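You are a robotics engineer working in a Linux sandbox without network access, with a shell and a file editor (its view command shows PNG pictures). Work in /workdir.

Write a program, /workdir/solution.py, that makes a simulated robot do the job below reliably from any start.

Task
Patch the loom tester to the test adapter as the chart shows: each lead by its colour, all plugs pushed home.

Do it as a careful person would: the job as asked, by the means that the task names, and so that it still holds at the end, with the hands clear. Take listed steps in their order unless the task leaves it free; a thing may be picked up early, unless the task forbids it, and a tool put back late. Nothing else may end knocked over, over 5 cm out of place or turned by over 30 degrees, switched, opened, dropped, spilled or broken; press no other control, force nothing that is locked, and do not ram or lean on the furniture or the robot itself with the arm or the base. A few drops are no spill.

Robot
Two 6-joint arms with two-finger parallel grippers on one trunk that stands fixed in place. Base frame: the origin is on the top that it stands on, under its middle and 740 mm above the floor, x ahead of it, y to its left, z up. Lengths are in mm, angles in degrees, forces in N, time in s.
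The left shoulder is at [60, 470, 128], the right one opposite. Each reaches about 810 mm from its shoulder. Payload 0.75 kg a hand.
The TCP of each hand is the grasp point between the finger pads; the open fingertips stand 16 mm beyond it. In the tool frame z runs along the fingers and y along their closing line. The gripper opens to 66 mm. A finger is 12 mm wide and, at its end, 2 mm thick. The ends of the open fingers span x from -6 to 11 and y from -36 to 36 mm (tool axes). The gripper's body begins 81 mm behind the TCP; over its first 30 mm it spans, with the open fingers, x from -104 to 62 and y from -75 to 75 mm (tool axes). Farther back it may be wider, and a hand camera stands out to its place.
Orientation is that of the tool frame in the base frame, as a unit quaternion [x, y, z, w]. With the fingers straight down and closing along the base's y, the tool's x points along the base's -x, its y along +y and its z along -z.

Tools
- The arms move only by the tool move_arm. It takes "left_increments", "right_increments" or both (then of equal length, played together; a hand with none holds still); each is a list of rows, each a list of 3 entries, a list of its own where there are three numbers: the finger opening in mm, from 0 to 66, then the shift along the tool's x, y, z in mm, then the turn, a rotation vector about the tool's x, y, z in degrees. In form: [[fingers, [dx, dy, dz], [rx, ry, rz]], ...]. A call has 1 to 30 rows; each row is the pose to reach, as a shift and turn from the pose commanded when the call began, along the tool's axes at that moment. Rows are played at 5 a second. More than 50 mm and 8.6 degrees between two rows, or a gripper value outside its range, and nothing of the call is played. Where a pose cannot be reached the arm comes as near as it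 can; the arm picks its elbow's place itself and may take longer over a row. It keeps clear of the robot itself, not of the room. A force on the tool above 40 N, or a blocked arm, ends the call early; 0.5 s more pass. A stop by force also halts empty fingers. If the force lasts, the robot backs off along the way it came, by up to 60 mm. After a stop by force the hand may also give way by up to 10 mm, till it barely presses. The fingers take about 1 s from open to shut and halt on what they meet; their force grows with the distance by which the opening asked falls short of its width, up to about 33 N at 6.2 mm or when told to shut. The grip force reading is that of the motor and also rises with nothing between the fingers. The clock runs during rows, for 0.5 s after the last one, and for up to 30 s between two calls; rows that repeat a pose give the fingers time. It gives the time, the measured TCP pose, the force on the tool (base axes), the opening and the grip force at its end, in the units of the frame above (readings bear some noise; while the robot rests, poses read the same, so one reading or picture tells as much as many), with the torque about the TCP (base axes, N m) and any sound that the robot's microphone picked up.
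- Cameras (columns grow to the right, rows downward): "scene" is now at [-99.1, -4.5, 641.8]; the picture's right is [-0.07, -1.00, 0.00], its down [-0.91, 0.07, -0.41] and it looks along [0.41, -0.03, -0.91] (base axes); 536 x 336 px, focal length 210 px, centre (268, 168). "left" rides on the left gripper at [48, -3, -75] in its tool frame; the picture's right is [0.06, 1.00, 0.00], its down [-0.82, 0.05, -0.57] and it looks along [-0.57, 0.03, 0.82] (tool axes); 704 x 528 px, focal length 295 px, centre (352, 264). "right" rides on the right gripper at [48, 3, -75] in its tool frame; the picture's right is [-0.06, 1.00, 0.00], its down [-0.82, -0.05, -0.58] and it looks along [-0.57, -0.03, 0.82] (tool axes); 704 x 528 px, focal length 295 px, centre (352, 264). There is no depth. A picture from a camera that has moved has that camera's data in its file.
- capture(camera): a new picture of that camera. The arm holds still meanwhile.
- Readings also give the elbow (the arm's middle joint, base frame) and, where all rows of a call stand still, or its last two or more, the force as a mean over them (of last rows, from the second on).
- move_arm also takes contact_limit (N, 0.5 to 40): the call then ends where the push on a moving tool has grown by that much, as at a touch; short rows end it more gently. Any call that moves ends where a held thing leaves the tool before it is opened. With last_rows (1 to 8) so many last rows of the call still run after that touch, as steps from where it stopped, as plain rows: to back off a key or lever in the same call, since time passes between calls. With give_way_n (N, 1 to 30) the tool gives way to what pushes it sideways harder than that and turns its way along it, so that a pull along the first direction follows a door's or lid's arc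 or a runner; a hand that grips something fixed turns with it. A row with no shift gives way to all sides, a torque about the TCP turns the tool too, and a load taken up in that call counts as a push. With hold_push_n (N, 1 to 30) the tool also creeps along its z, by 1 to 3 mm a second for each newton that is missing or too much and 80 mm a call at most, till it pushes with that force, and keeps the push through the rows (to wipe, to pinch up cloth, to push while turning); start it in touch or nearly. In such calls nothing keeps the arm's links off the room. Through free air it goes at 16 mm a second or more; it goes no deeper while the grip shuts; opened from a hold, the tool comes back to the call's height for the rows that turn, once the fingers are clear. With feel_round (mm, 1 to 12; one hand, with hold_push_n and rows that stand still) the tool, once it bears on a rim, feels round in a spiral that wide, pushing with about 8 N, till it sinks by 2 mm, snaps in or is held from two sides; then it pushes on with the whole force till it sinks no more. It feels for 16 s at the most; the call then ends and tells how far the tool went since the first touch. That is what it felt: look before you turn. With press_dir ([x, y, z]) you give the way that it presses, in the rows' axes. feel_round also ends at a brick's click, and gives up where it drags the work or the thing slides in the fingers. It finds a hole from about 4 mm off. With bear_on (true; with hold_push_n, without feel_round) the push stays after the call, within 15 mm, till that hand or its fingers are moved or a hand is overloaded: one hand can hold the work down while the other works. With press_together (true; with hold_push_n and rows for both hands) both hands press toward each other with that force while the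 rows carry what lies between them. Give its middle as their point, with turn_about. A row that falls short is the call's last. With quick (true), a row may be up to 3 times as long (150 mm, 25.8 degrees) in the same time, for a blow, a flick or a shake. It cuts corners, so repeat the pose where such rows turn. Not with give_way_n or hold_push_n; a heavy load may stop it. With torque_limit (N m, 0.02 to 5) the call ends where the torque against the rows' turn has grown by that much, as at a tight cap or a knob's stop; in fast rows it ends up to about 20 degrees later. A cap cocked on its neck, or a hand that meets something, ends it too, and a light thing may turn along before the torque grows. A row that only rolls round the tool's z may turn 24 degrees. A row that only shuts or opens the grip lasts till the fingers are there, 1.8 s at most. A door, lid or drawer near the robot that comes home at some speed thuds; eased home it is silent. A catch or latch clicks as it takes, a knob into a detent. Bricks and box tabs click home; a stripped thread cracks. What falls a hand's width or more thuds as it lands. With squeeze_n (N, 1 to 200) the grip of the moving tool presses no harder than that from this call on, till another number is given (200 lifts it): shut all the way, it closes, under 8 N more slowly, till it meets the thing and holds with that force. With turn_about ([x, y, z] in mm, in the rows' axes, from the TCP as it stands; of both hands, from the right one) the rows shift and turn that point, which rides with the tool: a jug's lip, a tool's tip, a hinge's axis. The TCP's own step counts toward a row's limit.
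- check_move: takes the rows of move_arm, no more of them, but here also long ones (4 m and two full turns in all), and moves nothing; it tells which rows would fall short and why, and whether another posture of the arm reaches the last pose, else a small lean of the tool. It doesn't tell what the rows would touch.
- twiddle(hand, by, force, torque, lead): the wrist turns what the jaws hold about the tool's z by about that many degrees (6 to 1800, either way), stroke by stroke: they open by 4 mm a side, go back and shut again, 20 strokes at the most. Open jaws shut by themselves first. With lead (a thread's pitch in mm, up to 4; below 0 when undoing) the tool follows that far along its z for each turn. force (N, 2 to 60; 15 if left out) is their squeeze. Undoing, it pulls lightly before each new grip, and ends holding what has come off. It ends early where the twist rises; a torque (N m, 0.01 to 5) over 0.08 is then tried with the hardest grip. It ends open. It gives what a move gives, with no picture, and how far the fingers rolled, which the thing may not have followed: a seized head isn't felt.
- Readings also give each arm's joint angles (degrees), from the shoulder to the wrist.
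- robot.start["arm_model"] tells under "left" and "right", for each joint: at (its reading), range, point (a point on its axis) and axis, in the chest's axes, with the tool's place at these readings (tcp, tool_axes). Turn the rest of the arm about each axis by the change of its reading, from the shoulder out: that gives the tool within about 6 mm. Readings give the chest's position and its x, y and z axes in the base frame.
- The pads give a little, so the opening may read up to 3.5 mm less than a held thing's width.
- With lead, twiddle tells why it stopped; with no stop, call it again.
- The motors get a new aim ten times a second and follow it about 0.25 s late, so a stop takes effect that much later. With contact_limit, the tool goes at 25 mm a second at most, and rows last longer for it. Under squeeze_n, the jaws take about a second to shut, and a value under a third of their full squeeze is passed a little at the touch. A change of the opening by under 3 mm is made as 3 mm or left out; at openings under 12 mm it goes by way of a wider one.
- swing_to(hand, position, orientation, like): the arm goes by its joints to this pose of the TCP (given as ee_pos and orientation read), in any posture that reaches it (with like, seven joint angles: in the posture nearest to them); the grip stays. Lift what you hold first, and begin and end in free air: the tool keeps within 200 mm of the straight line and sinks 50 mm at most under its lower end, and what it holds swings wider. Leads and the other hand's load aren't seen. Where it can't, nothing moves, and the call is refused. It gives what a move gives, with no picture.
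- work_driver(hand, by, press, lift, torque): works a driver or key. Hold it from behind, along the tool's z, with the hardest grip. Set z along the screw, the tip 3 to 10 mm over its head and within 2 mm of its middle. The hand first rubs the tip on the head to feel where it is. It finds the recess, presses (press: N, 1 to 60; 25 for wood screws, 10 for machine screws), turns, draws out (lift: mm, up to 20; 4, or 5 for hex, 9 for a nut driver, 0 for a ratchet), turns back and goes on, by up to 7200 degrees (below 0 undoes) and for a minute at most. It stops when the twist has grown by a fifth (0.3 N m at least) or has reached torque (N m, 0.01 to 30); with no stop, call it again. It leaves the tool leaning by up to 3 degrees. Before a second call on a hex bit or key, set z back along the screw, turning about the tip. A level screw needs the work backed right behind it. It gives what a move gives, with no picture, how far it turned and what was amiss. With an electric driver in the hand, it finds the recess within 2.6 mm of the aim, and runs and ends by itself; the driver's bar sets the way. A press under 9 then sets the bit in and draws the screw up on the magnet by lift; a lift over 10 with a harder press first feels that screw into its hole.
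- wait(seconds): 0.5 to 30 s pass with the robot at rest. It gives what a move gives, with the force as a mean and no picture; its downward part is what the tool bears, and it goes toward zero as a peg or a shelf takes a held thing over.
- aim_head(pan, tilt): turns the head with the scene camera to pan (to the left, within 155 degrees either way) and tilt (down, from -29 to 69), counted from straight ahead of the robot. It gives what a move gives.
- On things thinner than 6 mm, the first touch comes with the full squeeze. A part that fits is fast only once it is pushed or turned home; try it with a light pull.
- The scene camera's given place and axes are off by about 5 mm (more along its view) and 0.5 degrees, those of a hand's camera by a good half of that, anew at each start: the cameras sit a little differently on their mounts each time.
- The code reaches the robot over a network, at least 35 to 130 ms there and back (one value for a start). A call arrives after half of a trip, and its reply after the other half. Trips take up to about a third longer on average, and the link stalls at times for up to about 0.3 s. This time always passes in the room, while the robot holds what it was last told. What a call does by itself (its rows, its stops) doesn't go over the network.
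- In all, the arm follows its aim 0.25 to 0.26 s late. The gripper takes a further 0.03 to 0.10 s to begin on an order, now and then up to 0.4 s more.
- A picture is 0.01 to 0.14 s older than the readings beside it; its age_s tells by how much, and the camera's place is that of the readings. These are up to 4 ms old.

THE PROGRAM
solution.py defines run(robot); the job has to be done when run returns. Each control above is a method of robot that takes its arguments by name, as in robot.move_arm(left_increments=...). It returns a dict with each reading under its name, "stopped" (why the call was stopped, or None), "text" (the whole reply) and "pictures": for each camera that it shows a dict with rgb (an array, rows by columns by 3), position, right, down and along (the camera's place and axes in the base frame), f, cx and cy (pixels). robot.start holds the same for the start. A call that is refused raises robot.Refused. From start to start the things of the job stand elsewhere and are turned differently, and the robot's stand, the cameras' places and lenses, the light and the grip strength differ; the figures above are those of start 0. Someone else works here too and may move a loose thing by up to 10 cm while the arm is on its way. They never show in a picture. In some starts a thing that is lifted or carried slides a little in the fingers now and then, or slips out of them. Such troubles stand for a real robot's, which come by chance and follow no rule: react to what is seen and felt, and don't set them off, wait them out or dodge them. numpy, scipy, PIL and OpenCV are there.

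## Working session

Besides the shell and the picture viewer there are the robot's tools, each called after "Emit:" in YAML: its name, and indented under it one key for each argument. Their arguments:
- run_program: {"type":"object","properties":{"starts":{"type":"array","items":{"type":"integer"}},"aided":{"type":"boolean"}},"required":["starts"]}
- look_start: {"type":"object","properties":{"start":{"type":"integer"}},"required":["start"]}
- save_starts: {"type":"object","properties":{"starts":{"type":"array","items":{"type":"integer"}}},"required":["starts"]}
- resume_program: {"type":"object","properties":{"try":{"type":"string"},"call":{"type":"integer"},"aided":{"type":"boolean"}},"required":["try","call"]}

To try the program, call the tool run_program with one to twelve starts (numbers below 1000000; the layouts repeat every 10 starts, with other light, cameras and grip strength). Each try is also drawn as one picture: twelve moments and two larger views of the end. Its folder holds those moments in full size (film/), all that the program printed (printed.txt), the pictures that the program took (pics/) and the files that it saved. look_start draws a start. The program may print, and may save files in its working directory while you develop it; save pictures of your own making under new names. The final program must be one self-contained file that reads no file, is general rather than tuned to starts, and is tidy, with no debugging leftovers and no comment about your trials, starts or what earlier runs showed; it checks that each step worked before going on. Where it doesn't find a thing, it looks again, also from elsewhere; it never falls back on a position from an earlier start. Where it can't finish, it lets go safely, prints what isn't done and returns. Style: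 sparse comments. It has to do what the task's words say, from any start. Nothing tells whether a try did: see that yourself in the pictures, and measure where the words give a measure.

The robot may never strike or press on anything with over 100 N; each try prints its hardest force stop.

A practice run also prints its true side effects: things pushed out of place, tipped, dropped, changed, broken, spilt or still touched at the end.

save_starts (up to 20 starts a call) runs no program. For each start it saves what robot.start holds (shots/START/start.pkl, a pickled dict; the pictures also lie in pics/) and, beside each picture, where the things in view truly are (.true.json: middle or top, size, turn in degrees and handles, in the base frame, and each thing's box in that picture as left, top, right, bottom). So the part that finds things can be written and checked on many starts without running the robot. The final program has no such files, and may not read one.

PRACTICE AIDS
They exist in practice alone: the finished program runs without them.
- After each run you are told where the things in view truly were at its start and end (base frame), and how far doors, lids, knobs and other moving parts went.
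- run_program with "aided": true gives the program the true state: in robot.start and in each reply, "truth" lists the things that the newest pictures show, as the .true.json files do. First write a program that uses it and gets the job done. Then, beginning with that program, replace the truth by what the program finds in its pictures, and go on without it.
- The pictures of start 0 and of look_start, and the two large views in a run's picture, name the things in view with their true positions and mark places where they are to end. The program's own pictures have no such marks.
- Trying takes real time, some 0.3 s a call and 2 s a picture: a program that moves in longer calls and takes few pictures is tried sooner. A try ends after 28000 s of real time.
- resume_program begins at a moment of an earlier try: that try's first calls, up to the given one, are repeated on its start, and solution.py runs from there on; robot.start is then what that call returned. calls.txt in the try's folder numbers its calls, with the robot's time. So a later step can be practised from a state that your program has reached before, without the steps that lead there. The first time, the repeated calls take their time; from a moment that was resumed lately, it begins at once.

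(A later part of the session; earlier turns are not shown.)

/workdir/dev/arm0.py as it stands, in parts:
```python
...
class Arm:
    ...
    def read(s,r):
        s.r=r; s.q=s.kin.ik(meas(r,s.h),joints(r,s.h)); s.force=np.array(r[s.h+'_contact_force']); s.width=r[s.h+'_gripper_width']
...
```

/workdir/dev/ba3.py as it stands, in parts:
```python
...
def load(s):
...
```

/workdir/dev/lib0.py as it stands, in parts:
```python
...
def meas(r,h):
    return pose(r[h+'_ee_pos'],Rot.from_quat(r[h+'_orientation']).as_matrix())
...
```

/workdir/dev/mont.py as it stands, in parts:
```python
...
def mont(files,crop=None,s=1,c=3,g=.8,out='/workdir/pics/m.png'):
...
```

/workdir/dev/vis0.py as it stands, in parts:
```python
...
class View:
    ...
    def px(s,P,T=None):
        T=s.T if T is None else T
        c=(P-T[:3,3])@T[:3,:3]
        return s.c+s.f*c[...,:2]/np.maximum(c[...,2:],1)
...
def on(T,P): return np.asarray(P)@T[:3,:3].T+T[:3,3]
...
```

```bash
cd /workdir/dev; cat vis2.py arm0.py g4.py
```

```text
PITCH,HEIGHT=40.,45.
def finger_corners(views):
    light=np.percentile([(v.img/v.grey).mean(2) for v in views],80,axis=0).astype('f4')
    v=views[0]; out=[]
    for side in (-1,1):
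        u0=np.round(v.px(np.array([1.,33*side,16]),v.M)).astype(int)-45
        part=cv2.resize(light[u0[1]:u0[1]+90,u0[0]:u0[0]+90],None,fx=4,fy=4,interpolation=cv2.INTER_CUBIC)
        n,lab,st,_=cv2.connectedComponentsWithStats(cv2.morphologyEx((part<.58).astype('u1'),cv2.MORPH_OPEN,np.ones((3,3),'u1')))
        pts=(np.argwhere(lab==1+st[1:,4].argmax())[:,::-1]+.5)/4-.5+u0
        for d in ([-.5*side,-.86],[-1.*side,.1]):
            k=pts@d; out.append(pts[k>k.max()-.4].mean(0))
    return np.array(out)
def ring_blobs(v):
    g=cv2.GaussianBlur(v.img.max(2),(0,0),.6); bg=cv2.medianBlur(v.rgb.max(2),51).astype('f4'); out=[]
    cs,hi=cv2.findContours((g<.58*bg).astype('u1'),cv2.RETR_EXTERNAL,cv2.CHAIN_APPROX_NONE)
    for c in cs:
        if 25<len(c)<250:
            (x,y),(a,b),t=cv2.fitEllipse(c); q=(c[:,0]-[x,y])@rot([0,0,1],t)[:2,:2]
            if a>6 and np.abs(np.hypot(q[:,0]/a*2,q[:,1]/b*2)-1).mean()*a/2<.5: out.append((x,y))
    return np.array(out).reshape(-1,2)
def box_frame(b):
    return pose([b[0],b[1],HEIGHT],rot([0,0,1],b[2]))
SOCKETS=np.c_[np.zeros(5),PITCH*np.arange(-2,3),np.zeros(5)]
def find_row(v,T):
    uv=ring_blobs(v); P=v.hit(uv,HEIGHT,T); best=None
    for i in range(len(P)):
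        for j in range(len(P)):
            d=P[j]-P[i]
            if d[1]>0 and 130<np.linalg.norm(d)<195 and abs(d[0])<.5*d[1]:
                D=np.linalg.norm(P[None]-(P[i]+np.linspace(0,1,5)[:,None]*d)[:,None],axis=2); e=D.min(1).max()
                if e<5 and (best is None or e<best[0]): best=e,D.argmin(1)
    return None if best is None else uv[best[1]]
RING=(7.7,4.3)
def ring_edges(v,T,B,which,reach,hide=None):
    a=np.linspace(0,2*np.pi,48,endpoint=False); u=np.c_[0*a,np.cos(a),np.sin(a)]; tang=np.c_[0*a,-np.sin(a),np.cos(a)]
    P=np.vstack([on(B,SOCKETS[k]+r*u) for k in which for r in RING]); sg=np.tile(np.repeat([1.,-1],48),len(which))
    q=v.px(P,T); N=unit((v.px(P+.05*np.tile(tang@B[:3,:3].T,(2*len(which),1)),T)-q)[:,::-1]*[1,-1])
    N*=(np.sign((N*(q-np.repeat(v.px(on(B,SOCKETS[list(which)]),T),96,0))).sum(1))*sg)[:,None]
    t=np.arange(-reach-.5,reach+.51,.5); s=sample(v.img.max(2),q[:,None]+N[:,None]*t[:,None])
    g=s[:,2:]-s[:,:-2]; t=t[1:-1]; i=np.clip(g.argmax(1),1,len(t)-2); r=np.arange(len(q)); a,b,c=g[r,i-1],g[r,i],g[r,i+1]
    off=t[i]+.5*np.clip(.5*(a-c)/np.minimum(a-2*b+c,-1e-6),-1,1)
    w=ramp(b,2,8)*((q>3).all(1)&(q<np.array(v.img.shape[1::-1])-4).all(1))
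    return P,N,q+N*off[:,None],w,sg
def fit_rings(v,T0,B,which,sigma=(3,3,2,.3,.3,.3)):
    a=np.linspace(0,2*np.pi,24,endpoint=False); u=np.c_[0*a,np.cos(a),np.sin(a)]
    P=np.vstack([on(B,SOCKETS[k]+r*u) for k in which for r in (5.7,9.5)]); w=np.tile(np.repeat([-1.,1],24),len(which))
    L=np.log(cv2.GaussianBlur(v.img.max(2),(0,0),.7)+12); g=np.arange(-7,7.1,.5)
    D=np.array([[x,y,0] for x in g for y in g]); S=sample(L,v.px(P[None]-D[:,None],T0))@w/len(w)*2
    T0=moved(T0,D[(S-.002*(D**2).sum(1)).argmax()]); sigma=np.r_[sigma,.4]; d=np.zeros(7)
    for reach in (2,1.5,1.5):
        P,N,goal,w,sg=ring_edges(v,nudge(T0,d[:6]),B,which,reach)
        def res(e): return ((v.px(P,nudge(T0,e[:6]))-goal)*N).sum(1)+e[6]
        for _ in range(4):
            r=res(d); Jm=np.array([(res(d+.01*e)-r)/.01 for e in np.eye(7)]).T; W=w/(1+(r/.4)**2)
            d=d-np.linalg.solve(Jm.T@(Jm*W[:,None])+np.diag(sigma**-2.),Jm.T@(W*r)+d/sigma**2)
    good=((np.abs(res(d))<.6)*w).reshape(len(which),-1).mean(1)
    return nudge(T0,d[:6]),good,d,res(d),sg,w
def between(A,B,t):
    w=Rot.from_matrix(B[:3,:3]@A[:3,:3].T).as_rotvec()
    return pose(A[:3,3]+t*(B[:3,3]-A[:3,3]),Rot.from_rotvec(t*w).as_matrix()@A[:3,:3])
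def gap(A,B):
    return np.linalg.norm(A[:3,3]-B[:3,3]),np.degrees(Rot.from_matrix(B[:3,:3]@A[:3,:3].T).magnitude())
def moved(T,d): return pose(T[:3,3]+d,T[:3,:3])
class Arm:
    def __init__(s,robot,h):
        s.robot=robot;s.h=h;s.kin=Kin(robot.start,h);s.off=np.zeros(6);s.mount=np.zeros(6);s.grip=66.
        s.lag=np.array([[-.25,0,0,-.3,-.6,-.2],[.2,1.85,.75,0,-.15,.3]]); s.read(robot.start); s.cmd=s.q.copy(); s.log=[]
    def read(s,r):
        s.r=r; s.q=s.kin.ik(meas(r,s.h),joints(r,s.h)); s.force=np.array(r[s.h+'_contact_force']); s.width=r[s.h+'_gripper_width']
    @property
    def T(s): return s.kin.fk(s.q+s.off)
    def solve(s,T,q=None): return s.kin.ik(T,(s.q if q is None else q)+s.off)-s.off
    def swing(s,T):
        q=s.solve(T)-s.lag.mean(0); s.read(swing(s.robot,s.h,s.kin.fk(q))); s.cmd=q
    def play(s,cmds,**kw):
        for i in range(0,len(cmds),30):
            C=s.kin.fk(s.cmd); part=cmds[i:i+30]
            r=s.robot.move_arm(**{s.h+'_increments':[row(s.grip,C,s.kin.fk(q)) for q in part]},**kw)
            s.cmd=part[-1].copy(); s.read(r); s.log.append((s.cmd.copy(),s.q.copy(),slim(r)))
            if r['stopped']: print('STOP',r['stopped']); return False
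        return True
    def follow(s,path,hold=1,learn=True):
        q=s.q.copy();ref=q.copy();e=s.q-s.cmd;cmds=[];way=np.zeros(6);q0=q.copy()
        for T in path:
            q=s.solve(T,q); d=q-ref; m=np.abs(d)>.06
            way[m]=np.sign(d[m]); ref[m]=q[m]
            e=np.where(way>0,s.lag[0],np.where(way<0,s.lag[1],s.lag.mean(0))); cmds.append(q-e)
        ok=s.play(cmds+cmds[-1:]*hold)
        if ok and learn:
            for j in range(6):
                if way[j] and (abs(s.q[j]-q0[j])>.12 or abs(s.q[j]-q[j])>.1):
                    k=int(way[j]<0); s.lag[k,j]+=.6*(s.q[j]-s.cmd[j]-s.lag[k,j])
        return ok
    def go(s,T,step=25,turn=6,**k):
        A=s.T; d,a=gap(A,T); n=int(max(d/step,a/turn))+1
        return s.follow([between(A,T,(i+1)/n) for i in range(n)],**k)
    def fingers(s,w,n=3):
        s.grip=w; s.play([s.cmd]*n)
    def look(s):
        c=s.robot.capture(camera=s.h); v=View(c['pictures'][s.h]); s.c=c
        v.M=np.linalg.inv(s.kin.fk(s.q))@v.T
        return v
exec(open('ba3.py').read().split("if __name__")[0]+open('arm0.py').read()+open('vis2.py').read())
TIPS=np.array([[9,-33,15.8],[-.9,-33,15.8],[9,33,15.8],[-.9,33,15.8]])
def calibrate(K,M,V,corners,sg):
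    plugs={}
    for v in V:
        for a in v.plugs: plugs.setdefault((a['colour'],a['G'][1,3]>0),[]).append((v,v.px(on(a['G'],ENDS)),a['G']))
    plugs=[p for p in plugs.values()]
    x0=np.r_[np.zeros(12),108,sg*180,0,np.ravel([[*p[0][2][:2,3],np.degrees(np.arctan2(p[0][2][1,0],p[0][2][0,0]))] for p in plugs])]
    def f(x):
        C=nudge(M,x[6:12]); T={id(v):K.fk(v.q+x[:6])@C for v in V}
        out=[x[:12]/[1.5,1.2,1.2,3,2,3,4,4,4,.35,.35,.35],(V[0].px(TIPS,C)-corners).ravel()/.6]
        out+=[(v.px(on(box_frame(x[12:15]),SOCKETS),T[id(v)])-v.row).ravel()/.8 for v in V if v.row is not None]
        for p,y in zip(plugs,x[15:].reshape(-1,3)):
            E=on(pose([y[0],y[1],6.5],rot([0,0,1],y[2])),ENDS); out+=[(v.px(E,T[id(v)])-u).ravel()/1.2 for v,u,_ in p]
        return np.concatenate(out)
    r=least_squares(f,x0,loss='soft_l1',x_scale='jac'); return r
for s in (4,7,9,0):
  obs,st=load(s); st0=pickle.load(open(f'../shots/{s}/start.pkl','rb'))
  for h,sg in (('right',-1),('left',1)):
    K=Kin(st,h); V=[]; M=np.linalg.inv(meas(st0,h))@View(st0['pictures'][h]).T
    for o,fd in zip(obs,det[s]):
        if o['h']==h:
            v=o['v']; v.grey=table_grey(v); v.q=K.ik(v.T@np.linalg.inv(M),joints(o['r'],h)); v.M=M; V.append(v)
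            v.row=find_row(v,v.T); v.plugs=[a for a in fd if a['score']>1.13 and a['q']>.65]
    V=[V[i] for i in (0,1,2,4,6,7,8)]
    r=calibrate(K,M,V,finger_corners(V),sg); print(s,h[0],r.x[:15].round(1),np.median(np.abs(r.fun)).round(2),np.abs(r.fun).max().round(1))
x=r.x; C=nudge(M,x[6:12]); B=box_frame(x[12:15])
for run in ('007','008'):
  VV,_=pickle.load(open(f'../runs/{run}_start0/log.pkl','rb'))
  for tag,dv,_ in VV:
    v=View.__new__(View); v.__dict__=dv; q=K.ik(v.T@np.linalg.inv(M),joints(obs[0]['r'],'left')); T=K.fk(q+x[:6]); Tc=T@C
    if tag in('above','near','open','away','  b'): continue
    F0=T@pose([2.3,0,12],rot([0,1,0],-30)); F0=frame(F0[:3,3],F0[:3,0])
    F,ql,_=fit_plug(v,Tc,F0,(3,1.5,2,3,4),reaches=(6,4,2,2))
    L=np.linalg.inv(T)@F; s=f'{tag:10s} hand {L[:3,3]} p {np.degrees(np.arctan2(L[2,0],L[0,0])):.1f} q {ql:.2f} world z {F[2,3]:.1f} tilt {np.degrees(F[2,0]):.1f}'
    if tag[:3] in('pre','aim'):
        for which in ([4],[2,3,4]):
            T2,good,d,res,sg,w=fit_rings(v,Tc,B,which); tip=on(np.linalg.inv(B)@T2@np.linalg.inv(Tc)@F,[29,0,0])-SOCKETS[4]
            s+=f' | dT {(T2-Tc)[:3,3].round(1)} b{d[6]:.2f} g{good.min():.1f} tip {tip.round(1)}'
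    print(s)
```

```bash
cd /workdir/dev; cat e5.py; cat ba3.py | head -60; cat mont.py; cat t1.py; nproc; free -g
```

```text
np.set_printoptions(suppress=True,linewidth=200,precision=1)
def tplug(r,c,sg):
    return [t for t in r['truth'] if t['name']==c+' plug' and t['centre'][1]*sg>0][0]
def run(robot):
    a=Arm(robot,'left'); a.off=np.array([-0.5,-0.7,0.9,1.4,-0.6,-3.5]); V=[]
    def show(tag,look=False):
        if look: V.append((tag,a.look().__dict__,a.T))
        try: t=tplug(a.c if look else a.r,'blue',1)
        except Exception: t={}
        print(tag,'T',a.T[:3,3],'e',(a.q-a.cmd).round(1),'F',a.force,'w',a.width,a.r['left_gripper_force'],t.get('centre'),t.get('yaw'),t.get('tilt'),[l for l in a.r['text'].split('\n') if 'sound' in l or 'hear' in l])
    R=tool(-88,30); G=np.array([1,0,12.5])
    T=pose(np.array([306,238,6.5])-R@G,R)
    a.swing(moved(T,[0,0,70])); a.fingers(28); show('above',1)
    a.go(moved(T,[0,0,20])); show('near',1)
    a.go(moved(T,[0,0,5]),5); show('low')
    for dz in (2,0,-2,-4): a.go(moved(T,[0,0,dz]),learn=False); show(dz)
    a.fingers(0,6); show('shut',1)
    a.go(moved(T,[-10,-10,50]),10); show('lift',1)
    R=tool(0,30); S=np.array([109.5,262,45])
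    P=pose(S+[30+15,0,0]-R@G,R)
    a.go(moved(P,[30,0,10])); a.go(P,10); show('pre',1)
    for i in range(3): a.go(P); show('servo'); print('  err',a.T[:3,3]-P[:3,3],a.lag.ravel())
    show('pre',1)
    c=np.array(tplug(a.c,'blue',1)['centre']); P=moved(a.T,S+[29+5,0,0]-c); a.go(P); a.go(P); show('aim',1)
    for i in range(1,16):
        a.cmd0=a.cmd; a.play([a.solve(moved(P,[-3*i,0,0]))-np.array([.2,.9,.4,-.15,-.4,0])*[-1,1,1,1,1,1]]*2); show(f'push {3*i}',i%3==0)
        if a.r['stopped']: print(a.r['text']); break
    a.fingers(28,5); show('open',1)
    a.go(moved(a.T,[20,0,50]),learn=False); show('away',1)
    pickle.dump((V,a.log),open('log.pkl','wb'))
exec(open('lib0.py').read()+open('vis0.py').read()+open('vis1.py').read())
from ba1 import rings
import sys
np.set_printoptions(suppress=True,linewidth=200,precision=2)
det=pickle.load(open('det.pkl','rb'))
ENDS=np.array([[29,0,0],[-29,0,0.]])
def load(s):
    log,st=pickle.load(open(f'../runs/006_start{s}/log.pkl','rb'))
    TP={(t['name'],t['centre'][1]>0):t for l in log for t in l[3] if 'plug' in t['name']}
    obs=[]
    for (h,p,r,tr),f in zip(log,det[s]):
        v=View(p); P=[];U=[]
        for a in f:
            if a['score']<1.13 or a['q']<.65: continue
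            t=TP.get((a['colour']+' plug',a['G'][1,3]>0))
            if t is None or np.linalg.norm(a['F'][:2,3]-t['centre'][:2])>60: continue
            an=np.radians(t['yaw']); d=np.array([-np.sin(an),np.cos(an),0]); d*=np.sign(d[1]*t['centre'][1])
            P+=list(on(frame([*t['centre'][:2],6.5],d),ENDS)); U+=list(v.px(on(a['G'],ENDS)))
        rg=np.array([x for x in rings(v.rgb) if x[1]<330 and x[2]>6 and x[3]<70 and x[3]>12]).reshape(-1,4)
        R5=rg[:,:2] if len(rg)==5 and abs(v.T[1,0])>.9 else None
        obs.append(dict(h=h,v=v,r=r,P=np.array(P).reshape(-1,3),U=np.array(U).reshape(-1,2),R5=R5))
    return obs,st
def socks(b,pitch,z):
    a=np.radians(b[2]); return np.array([b[0],b[1],z])+np.arange(-2,3)[:,None]*pitch*np.array([-np.sin(a),np.cos(a),0])
if __name__=='__main__':
  res={}
  for s in (0,4,7,9):
    obs,st=load(s)
    for h,sg in (('left',1),('right',-1)):
        O=[o for o in obs if o['h']==h and (len(o['P'])>=6 or (o['R5'] is not None and len(o['P'])>=2))]
        def f(x):
            out=[]
            for i,o in enumerate(O):
                T=nudge(o['v'].T,x[5+6*i:11+6*i]); out.append((o['v'].px(o['P'],T)-o['U']).ravel()/1.)
                if o['R5'] is not None: out.append((o['v'].px(socks(x[:3],x[3],x[4]),T)-o['R5']).ravel()/.4)
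                out.append(x[5+6*i:11+6*i]/[30,30,30,10,10,10])
            return np.concatenate(out)
        r=least_squares(f,np.r_[100,sg*200,0,38,40,np.zeros(6*len(O))],loss='soft_l1')
        print(s,h,'box',r.x[:5],'rms',np.sqrt((r.fun**2).mean()).round(2))
        if s in(0,4):
          for i,o in enumerate(O):
            d=r.x[5+6*i:11+6*i]; print('   ',joints(o['r'],h).round(),d[:3].round(1),d[3:].round(1),len(o['P'])//2,o['R5'] is not None)
import sys,glob,numpy as np
from PIL import Image,ImageDraw
def mont(files,crop=None,s=1,c=3,g=.8,out='/workdir/pics/m.png'):
    ims=[Image.open(f).convert('RGB') for f in files]
    if crop: ims=[m.crop(crop) for m in ims]
    ims=[m.resize((int(m.width*s),int(m.height*s)),Image.BICUBIC).point(lambda v:255*(v/255)**g) for m in ims]
    w,h=ims[0].size; W=Image.new('RGB',(w*c,h*((len(ims)+c-1)//c)))
    for i,(m,f) in enumerate(zip(ims,files)):
        ImageDraw.Draw(m).text((2,2),f.split('/')[-1][:-4],fill=(255,0,255)); W.paste(m,((i%c)*w,(i//c)*h))
    W.save(out)
exec(open('lib0.py').read()+open('vis0.py').read()+open('vis1.py').read())
import time,sys
from PIL import Image
np.set_printoptions(suppress=True,linewidth=200,precision=2)
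out={}
for s in (0,4,7,9):
    log,st=pickle.load(open(f'../runs/006_start{s}/log.pkl','rb')); ims=[]; D=[]
    for k,(h,p,r,tr) in enumerate(log):
        v=View(p); g=table_grey(v); t=time.time(); y=v.T[1,3]
        f=find_plugs(v,v.T,(80,370,y-260,y+260),g); im=v.rgb.copy()
        for a in f:
            a['G'],a['q'],(goal,ok)=fit_plug(v,v.T,a['F'],(5,5,25,10,4))
            good=a['q']>.6 and a['pin']>.3
            for u in v.px(on(a['G'],outline(v,a['G'])[0])): cv2.circle(im,tuple(np.round(u).astype(int).tolist()),0,(255,0,255) if good else (0,255,255),-1)
            u=v.px(a['G'][:3,3]); cv2.putText(im,f"{a['colour'][:3]} {a['score']:.1f} {a['pin']:.1f} {a['q']:.1f}",(int(u[0])-30,int(u[1])-14),0,.45,(255,255,255))
        ims.append(im); D.append(f)
    out[s]=D; print(s,g,time.time()-t,len(log))
    if s==4: keep=[ims[i] for i in (0,8,13,19)]
    if s==7: keep+=[ims[i] for i in (4,21)]
pickle.dump(out,open('det.pkl','wb'))
Image.fromarray(np.vstack([np.hstack(keep[i:i+2]) for i in (0,2,4)])).save('../pics/m.png')
2
               total        used        free      shared  buff/cache   available
Mem:               3           0           3           0           0           3
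Swap:              0           0           0
```

View /workdir/start0/pics/000_scene.png

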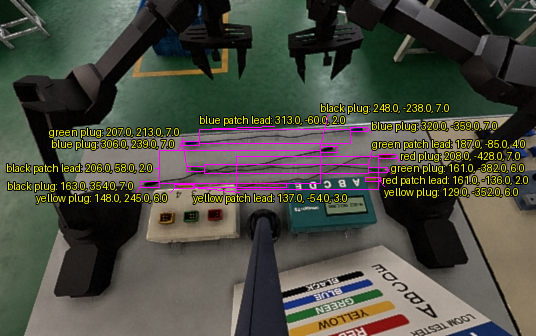

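```bash
cd /workdir; ls runs runs/006_start4 runs/006_start4/pics runs/007_start0/pics; cat dev/e4.py; cat runs/007_start0/printed.txt | head -50; cat shots/4/pics/000_scene.true.json | head -c 2500
```

```text
runs:
002_start1
003_start0
004_start0
005_start0
006_start0
006_start4
006_start7
006_start9
007_start0
008_start0

runs/006_start4:
calls.txt
film
film.png
log.pkl
pics
printed.txt
solution.py

runs/006_start4/pics:
000_left.json
000_left.png
000_right.json
000_right.png
000_scene.json
000_scene.png
002_left.json
002_left.png
004_left.json
004_left.png
006_left.json
006_left.png
009_left.json
009_left.png
011_left.json
011_left.png
013_left.json
013_left.png
015_left.json
015_left.png
018_left.json
018_left.png
020_left.json
020_left.png
022_left.json
022_left.png
024_left.json
024_left.png
027_left.json
027_left.png
029_left.json
029_left.png
033_right.json
033_right.png
035_right.json
035_right.png
037_right.json
037_right.png
039_right.json
039_right.png
042_right.json
042_right.png
044_right.json
044_right.png
046_right.json
046_right.png
048_right.json
048_right.png
051_right.json
051_right.png
053_right.json
053_right.png
055_right.json
055_right.png
058_right.json
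058_right.png
060_right.json
060_right.png

runs/007_start0/pics:
000_left.json
000_left.png
000_right.json
000_right.png
000_scene.json
000_scene.png
003_left.json
003_left.png
005_left.json
005_left.png
014_left.json
014_left.png
016_left.json
016_left.png
020_left.json
020_left.png
024_left.json
024_left.png
028_left.json
028_left.png
032_left.json
032_left.png
037_left.json
037_left.png
041_left.json
041_left.png
046_left.json
046_left.png
050_left.json
050_left.png
053_left.json
053_left.png
055_left.json
055_left.png
def run(robot):
    log=[]
    for h,s in (('left',1),('right',-1)):
        for p,R in (([225,s*200,170],tool(0,35)),([230,s*200,110],tool(0,50)),([190,s*160,80],tool(0,30)),([170,s*250,60],tool(0,30)),
                    ([270,s*280,170],tool(0,30)),([250,s*230,170],tool(-s*45,30)),([250,s*250,150],tool(-s*90,30)),([280,s*360,130],tool(-s*90,30)),([230,s*300,90],tool(-s*90,30)),
                    ([260,s*170,120],tool(-s*90,10)),([270,s*300,120],tool(-s*130,30)),([250,s*160,230],tool(0,30)),([270,s*100,250],tool(s*15,85))):
            try: r=swing(robot,h,pose(p,R))
            except robot.Refused as e: print('refused',h,p,e); continue
            c=robot.capture(camera=h); log.append((h,c['pictures'][h],slim(r),c.get('truth')))
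        swing(robot,h,pose([280,s*330,220],tool(0,35)))
    pickle.dump((log,slim(robot.start)),open('log.pkl','wb'))
above T [305.  230.6  81.1] e [ 0.   2.2 -0.1  0.1  0.2  0. ] F [  7.1 -10.6  -3.1] w 28.1 0.1 [306.0, 239.0, 7.0] -178.0 90 []
near T [305.7 230.9  38.5] e [-0.1  0.2 -0.5  0.2  0.8 -0.2] F [ 0.2 -2.4  6.1] w 28.1 0.0 [306.0, 239.0, 7.0] -178.0 90 []
low T [305.9 231.5  21.8] e [-0.1 -0.1 -0.1  0.2  0.2 -0.2] F [ 1.2 -2.7  5.8] w 28.1 0.1 [306.0, 239.0, 7.0] -178.0 90 []
2 T [307.3 230.3  18.3] e [-0.1  0.2  0.5  0.1  0.3 -0. ] F [-7.  10.3  3.9] w 28.1 0.1 [306.0, 239.0, 7.0] -178.0 90 []
0 T [305.9 230.3  16.8] e [-0.   0.9 -0.2 -0.1  0.2 -0. ] F [ 5.  -5.7  0.7] w 28.1 0.1 [306.0, 239.0, 7.0] -178.0 90 []
-2 T [306.3 230.2  16.4] e [-0.  -0.2 -0.3  0.3  0.5 -0.3] F [-1.1 -0.9  9.6] w 27.7 0.0 [306.0, 239.0, 7.0] -178.0 90 []
-4 T [306.2 230.   16.2] e [ 0.1 -0.4 -0.3  0.2  0.7 -0.2] F [ 0.6 -5.8 18.3] w 27.4 0.1 [306.0, 239.0, 7.0] -178.0 90 []
shut T [306.2 229.9  16.3] e [ 0.2 -0.5 -0.2  0.1  0.6 -0.2] F [-1.4 -2.9 17.6] w 11.4 33.5 [306.0, 239.0, 7.0] 178.0 90 []
lift T [294.3 219.7  65.3] e [ 0.1  2.2  0.6 -0.1 -0.3  0.4] F [-0.2  1.2 -7.4] w 11.4 32.8 [294.0, 229.0, 56.0] -40.0 91 []
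pre T [161.8 262.1  56.4] e [-0.2  1.4  0.1 -0.1 -0.1  0.1] F [ 8.7 -8.1 -3.4] w 11.4 32.8 [153.0, 261.0, 48.0] 49.0 91 []
servo T [161.1 262.1  55.4] e [ 0.1 -0.   0.6  0.  -0.4  0.2] F [-6.9  7.6  0.3] w 11.4 33.4 [153.0, 261.0, 47.0] 36.0 91 []
  err [-0.5  0.1  0.1] [-0.  -0.   0.  -0.2 -0.4 -0.   0.2  1.6  0.6  0.1  0.   0.3]
servo T [161.2 262.1  55.4] e [ 0.4  0.7  0.3 -0.3 -0.2 -0.1] F [-1.2 -0.4 -2.5] w 11.4 32.8 [153.0, 261.0, 47.0] 32.0 91 []
  err [-0.4  0.1  0.1] [-0.  -0.   0.  -0.3 -0.4 -0.   0.3  1.6  0.6  0.1  0.   0.3]
servo T [161.9 261.8  55.8] e [ 0.3  0.7  0.3 -0.2 -0.1 -0.1] F [-2.1  2.2 -2.1] w 11.4 33.0 [153.0, 261.0, 47.0] 36.0 91 []
  err [ 0.3 -0.2  0.5] [-0.  -0.   0.  -0.2 -0.4 -0.   0.3  1.6  0.6  0.1  0.   0.3]
pre T [161.9 261.8  55.8] e [ 0.3  0.7  0.3 -0.2 -0.1 -0.1] F [-2.1  2.2 -2.1] w 11.4 33.0 [153.0, 261.0, 47.0] 35.0 91 []
aim T [152.5 262.   54.5] e [ 0.2  1.7 -0.4 -0.2  0.2  0.2] F [ 4.6 -6.6 -4.4] w 11.4 33.1 [144.0, 261.0, 46.0] 53.0 91 []
push 3 T [150.6 261.5  54.6] e [-0.2  1.   0.1 -0.2 -0.3  0. ] F [ 2.5 -1.6 -4.2] w 11.4 33.5 [142.0, 260.0, 46.0] 43.0 91 []
push 6 T [148.5 261.6  54.3] e [-0.3  1.4 -0.3 -0.3  0.1  0. ] F [ 7.4 -6.7 -4.2] w 11.4 32.6 [140.0, 260.0, 46.0] 24.0 91 []
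push 9 T [146.5 261.6  53.7] e [-0.6  1.7 -0.4 -0.3  0.2 -0.3] F [10.1 -9.3 -4.4] w 11.4 33.0 [138.0, 261.0, 45.0] 19.0 91 []
push 12 T [144.  261.5  53.1] e [-0.6  1.7 -0.4 -0.4 -0.  -0.1] F [ 12.2 -10.   -6.8] w 11.4 33.1 [135.0, 260.0, 45.0] 30.0 91 []
push 15 T [142.3 261.9  53.3] e [-0.8  1.5 -0.3 -0.5 -0.3 -0.1] F [ 14.3 -10.   -6.2] w 11.4 32.8 [134.0, 260.0, 45.0] 61.0 90 []
push 18 T [138.1 261.5  53.3] e [-0.5  1.6 -0.4 -0.5 -0.2  0. ] F [ 13.5 -10.7  -6.5] w 11.4 32.7 [130.0, 260.0, 45.0] 43.0 90 []
push 21 T [136.9 261.6  53.6] e [-0.8  1.5 -0.4 -0.6 -0.2 -0.1] F [15.9 -9.2 -5.3] w 11.4 32.5 [129.0, 260.0, 45.0] 80.0 90 []
push 24 T [136.2 261.8  53.5] e [-1.1  1.4 -0.4 -0.9 -0.5 -0.2] F [18.3 -8.4 -2.6] w 11.4 33.0 [128.0, 260.0, 45.0] 115.0 90 []
push 27 T [133.7 261.5  53.6] e [-1.1  1.4 -0.5 -1.  -0.5 -0.2] F [19.5 -9.4 -1.9] w 11.4 33.1 [125.0, 260.0, 45.0] 122.0 90 []
push 30 T [131.4 261.7  53.8] e [-1.2  1.3 -0.5 -1.1 -0.6 -0.3] F [22.3 -6.8  0.6] w 11.4 33.1 [123.0, 260.0, 45.0] 120.0 90 ['heard: snap']
push 33 T [131.4 261.7  53.8] e [-1.7  1.3 -0.7 -1.3 -0.6 -0.7] F [25.1 -6.6 -2.7] w 11.4 33.4 [123.0, 260.0, 45.0] 122.0 89 []
push 36 T [131.2 261.7  53.9] e [-1.9  1.1 -0.7 -1.7 -1.  -0.5] F [30.6 -8.  -3. ] w 11.4 33.3 [123.0, 260.0, 45.0] 120.0 89 []
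push 39 T [131.  261.7  53.8] e [-2.3  1.1 -0.8 -2.  -1.2 -0.7] F [32.3 -5.8 -0.1] w 11.4 32.2 [123.0, 260.0, 45.0] 106.0 90 []
push 42 T [130.  261.5  53.7] e [-2.4  1.3 -1.1 -2.5 -1.1 -0.6] F [35.3 -5.8 -3.2] w 11.4 32.6 [123.0, 260.0, 45.0] 90.0 90 []
push 45 T [127.8 261.6  53.7] e [-2.5  1.1 -1.1 -2.6 -1.3 -0.6] F [35.  -6.9 -1.2] w 11.4 33.1 [123.0, 260.0, 45.0] 90.0 90 []
open T [124.8 256.5  54.1] e [-2.   1.  -0.9 -1.1 -2.1 -1. ] F [ 28.1 -12.6  -7.5] w 25.8 0.0 [123.0, 260.0, 45.0] 90.0 90 []
away T [145.1 255.9 105. ] e [ 0.3  1.7  0.5  0.1 -0.3 -0.4] F [-0.2 -1.5 -9.1] w 27.4 0.2 [123.0, 260.0, 45.0] 90.0 90 []
{"time_s": 0.0, "things": [{"name": "red patch lead", "centre": [248.0, -151.0, 2.0], "corners": [[269.0, 119.0, 6.0], [227.0, -420.0, 6.0], [227.0, -420.0, 6.0], [269.0, 119.0, 6.0]], "top_z": 6.0, "box": [199, 157, 391, 173]}, {"name": "red plug", "centre": [225.0, -449.0, 7.0], "size": [13.0, 13.0, 58.0], "yaw": -4.0, "tilt": 90, "foot_top_z": [0.0, 13.0], "box": [390, 154, 411, 159]}, {"name": "red plug", "centre": [271.0, 148.0, 7.0], "size": [13.0, 13.0, 58.0], "yaw": -7.0, "tilt": 90, "foot_top_z": [0.0, 13.0], "box": [177, 171, 199, 176]}, {"name": "yellow patch lead", "centre": [158.0, 70.0, 3.0], "corners": [[155.0, 340.0, 6.0], [155.0, 340.0, 6.0], [159.0, -199.0, 6.0], [159.0, -199.0, 6.0]], "top_z": 6.0, "box": [111, 190, 321, 227]}, {"name": "yellow plug", "centre": [159.0, -228.0, 6.0], "size": [13.0, 13.0, 58.0], "yaw": 0.0, "tilt": 90, "foot_top_z": [-2.0, 15.0], "box": [321, 186, 343, 193]}, {"name": "yellow plug", "centre": [153.0, 369.0, 6.0], "size": [13.0, 13.0, 58.0], "yaw": -178.0, "tilt": 90, "foot_top_z": [-2.0, 14.0], "box": [85, 225, 111, 233]}, {"name": "green patch lead", "centre": [185.0, -55.0, 4.0], "corners": [[208.0,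 211.0, 6.0], [172.0, -321.0, 6.0], [172.0, -321.0, 6.0], [208.0, 211.0, 6.0]], "top_z": 7.0, "box": [164, 179, 364, 199]}, {"name": "green plug", "centre": [174.0, -350.0, 6.0], "size": [13.0, 13.0, 58.0], "yaw": -177.0, "tilt": 90, "foot_top_z": [-2.0, 14.0], "box": [363, 174, 384, 181]}, {"name": "green plug", "centre": [206.0, 240.0, 6.0], "size": [13.0, 13.0, 58.0], "yaw": 3.0, "tilt": 90, "foot_top_z": [-2.0, 14.0], "box": [141, 197, 165, 204]}, {"name": "blue patch lead", "centre": [311.0, 67.0, 2.0], "corners": [[315.0, 337.0, 6.0], [315.0, 337.0, 6.0], [308.0, -203.0, 6.0], [308.0, -203.0, 6.0]], "top_z": 6.0, "box": [118, 144, 309, 170]}, {"name": "blue plug", "centre": [308.0, -232.0, 7.0], "size": [13.0, 13.0, 58.0], "yaw": -2.0, "tilt": 90, "foot_top_z": [0.0, 13.0], "box": [309, 140, 329, 146]}, {"name": "blue plug", "centre": [315.0, 366.0, 7.0], "size": [13.0, 13.0, 58.0], "yaw": 179.0, "tilt": 90, "foot_top_z": [0.0, 13.0], "box": [96, 168, 119, 174]}, {"name": "black patch lead", "centre": [188.0, -62.0, 4.0], "corners": [[142.0, 203.0, 6.0], [142.0, 203.0, 6.0], [221.0, -330.0, 6.0], [221.0, -330.0, 6.0]], "top_z": 6.0, "box": [167, 163, 361, 223]}, {"name": "black plug", "centre": [223.0, -359.0, 6.0], "size": [13.0, 13.0, 58.0], "yaw": -175.0, "tilt": 90, "foot_top_z": [-2.0, 14.0], "box":
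```

```bash
cd /workdir/dev; python -c "
from mont import mont
R='../runs/006_start4/pics/'
mont([R+x+'.png' for x in ('002_left','011_left','015_left','029_left','060_right','046_right')],s=.9,c=3)
"
```

```text
(no output)
```

View /workdir/pics/m.png

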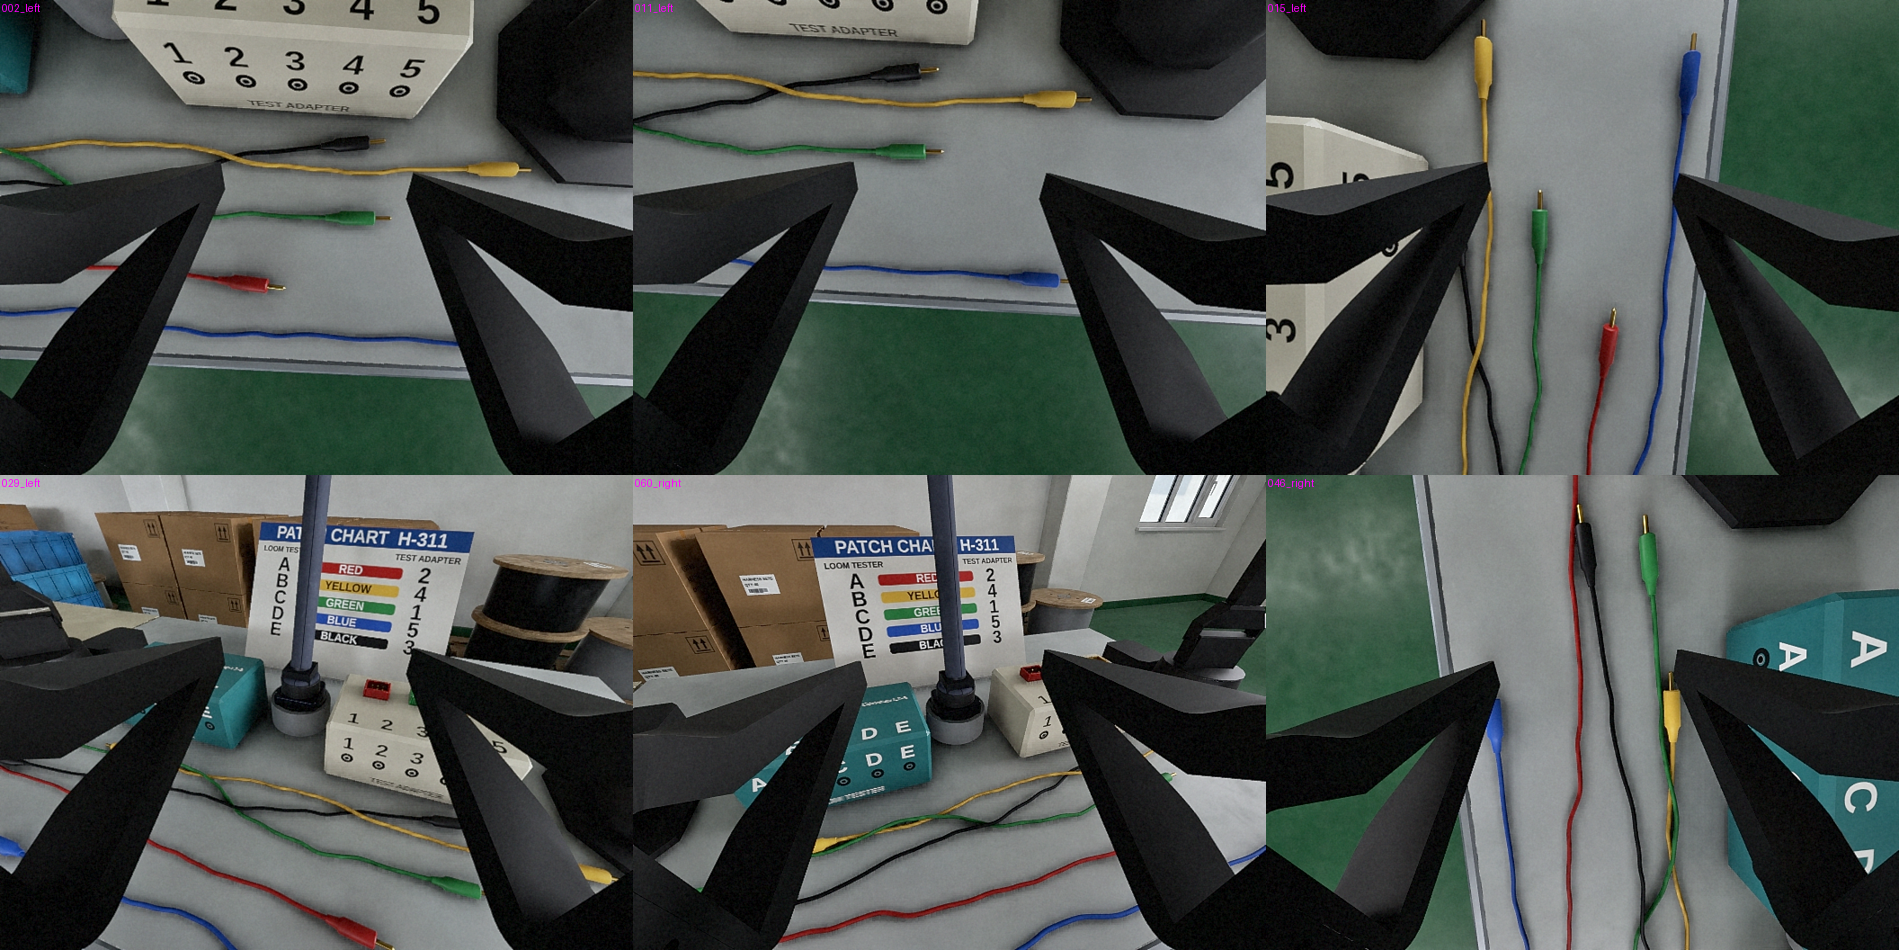

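```bash
cd /workdir; ls runs/007_start0/film runs/005_start0/pics runs/004_start0/pics | head -120; cat dev/e3.py; python -c "
from PIL import Image
import glob
for f in sorted(glob.glob('runs/007_start0/film/*'))[:3]: print(f,Image.open(f).size)"
```

```text
runs/004_start0/pics:
000_left.json
000_left.png
000_right.json
000_right.png
000_scene.json
000_scene.png
162_left.json
162_left.png
169_left.json
169_left.png
170_scene.json
170_scene.png
173_left.json
173_left.png
174_scene.json
174_scene.png

runs/005_start0/pics:
000_left.json
000_left.png
000_right.json
000_right.png
000_scene.json
000_scene.png
006_left.json
006_left.png
009_left.json
009_left.png
014_left.json
014_left.png
016_left.json
016_left.png
019_left.json
019_left.png
021_left.json
021_left.png
023_left.json
023_left.png
025_left.json
025_left.png
027_left.json
027_left.png
030_left.json
030_left.png
033_right.json
033_right.png
035_right.json
035_right.png
038_right.json
038_right.png
040_right.json
040_right.png
042_right.json
042_right.png
044_right.json
044_right.png
046_right.json
046_right.png
049_right.json
049_right.png

runs/007_start0/film:
00_0s.png
01_6s.png
02_6s.png
03_12s.png
04_18s.png
05_23s.png
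06_23s.png
07_29s.png
08_35s.png
09_41s.png
10_41s.png
11_42s.png
def run(robot):
    log=[]
    def cap(h,tag):
        r=robot.capture(camera=h); log.append((tag,h,r['pictures'][h],slim(last[0])))
    last=[None]
    def sw(h,T):
        try: last[0]=swing(robot,h,T)
        except robot.Refused as e: print('refused',h,T[:3,3],e)
    robot.move_arm(right_increments=[[24,[0,0,0],[0,0,0]]]*3)
    sw('left',pose([280,200,200],tool(0,0)))
    for yaw in (90,0):
        sw('right',pose([280,-100,120],tool(yaw,0)))
        sw('left',pose([280,30,240],tool(-90,-55)))
        cap('left','grip')
    sw('left',pose([280,200,200],tool(0,0)))
    robot.move_arm(right_increments=[[66,[0,0,0],[0,0,0]]]*3)
    for h,s in (('left',1),('right',-1)):
        for p,R in (([220,s*200,150],tool(0,35)),([190,s*200,90],tool(0,55)),([150,s*200,60],tool(0,35)),([180,s*230,50],tool(0,55)),([250,s*200,170],tool(0,70)),([230,s*150,130],tool(-s*0,90)),([270,s*300,150],tool(0,35)),([250,s*300,150],tool(-s*90,35))):
            sw(h,pose(p,R)); cap(h,'box')
        sw(h,pose([280,s*300,200],tool(0,35)))
    pickle.dump(log,open('log.pkl','wb'))
runs/007_start0/film/00_0s.png (640, 400)
runs/007_start0/film/01_6s.png (640, 400)
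runs/007_start0/film/02_6s.png (640, 400)
```

View /workdir/runs/007_start0/film.png

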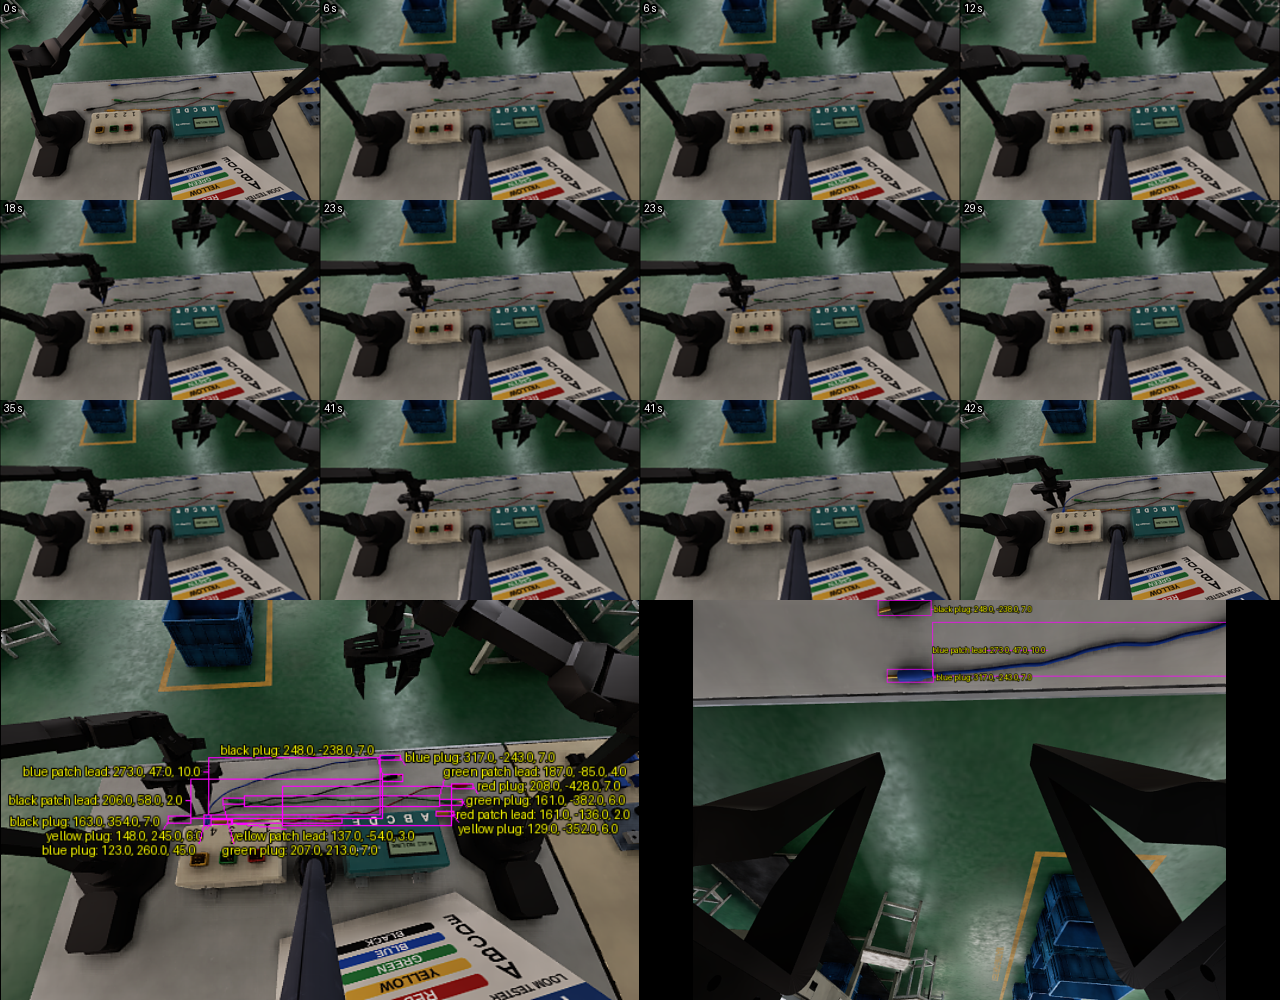

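```bash
cd /workdir/dev; cat > gp.py <<'E'
exec(open('lib0.py').read()+open('vis0.py').read())
from PIL import Image
log=pickle.load(open('../runs/005_start0/log.pkl','rb')); ims=[]
for tag,h,p,r in log[:2]:
    v=View(p); T=meas(r,'right'); im=cv2.resize((255*(v.img/255)**.45).astype('u1'),None,fx=1.4,fy=1.4)
    def box(lo,hi,c):
        P=np.array([[x,y,z] for x in (lo[0],hi[0]) for y in (lo[1],hi[1]) for z in (lo[2],hi[2])],float); u=(v.px(on(T,P))*1.4).astype(int)
        for i in range(8):
            for b in (1,2,4):
                if not i&b: cv2.line(im,tuple(u[i].tolist()),tuple(u[i|b].tolist()),c,1)
    box((-104,-20,-135),(-20,20,-81),(255,0,0)); box((-20,-75,-111),(20,75,-81),(0,255,0)); box((35,-13,-95),(62,13,-70),(0,255,255)); box((-1,-14,10),(9,14,16),(255,255,0))
    ims.append(im)
Image.fromarray(np.hstack(ims)).save('../pics/m.png')
E
python gp.py
```

```text
(no output)
```

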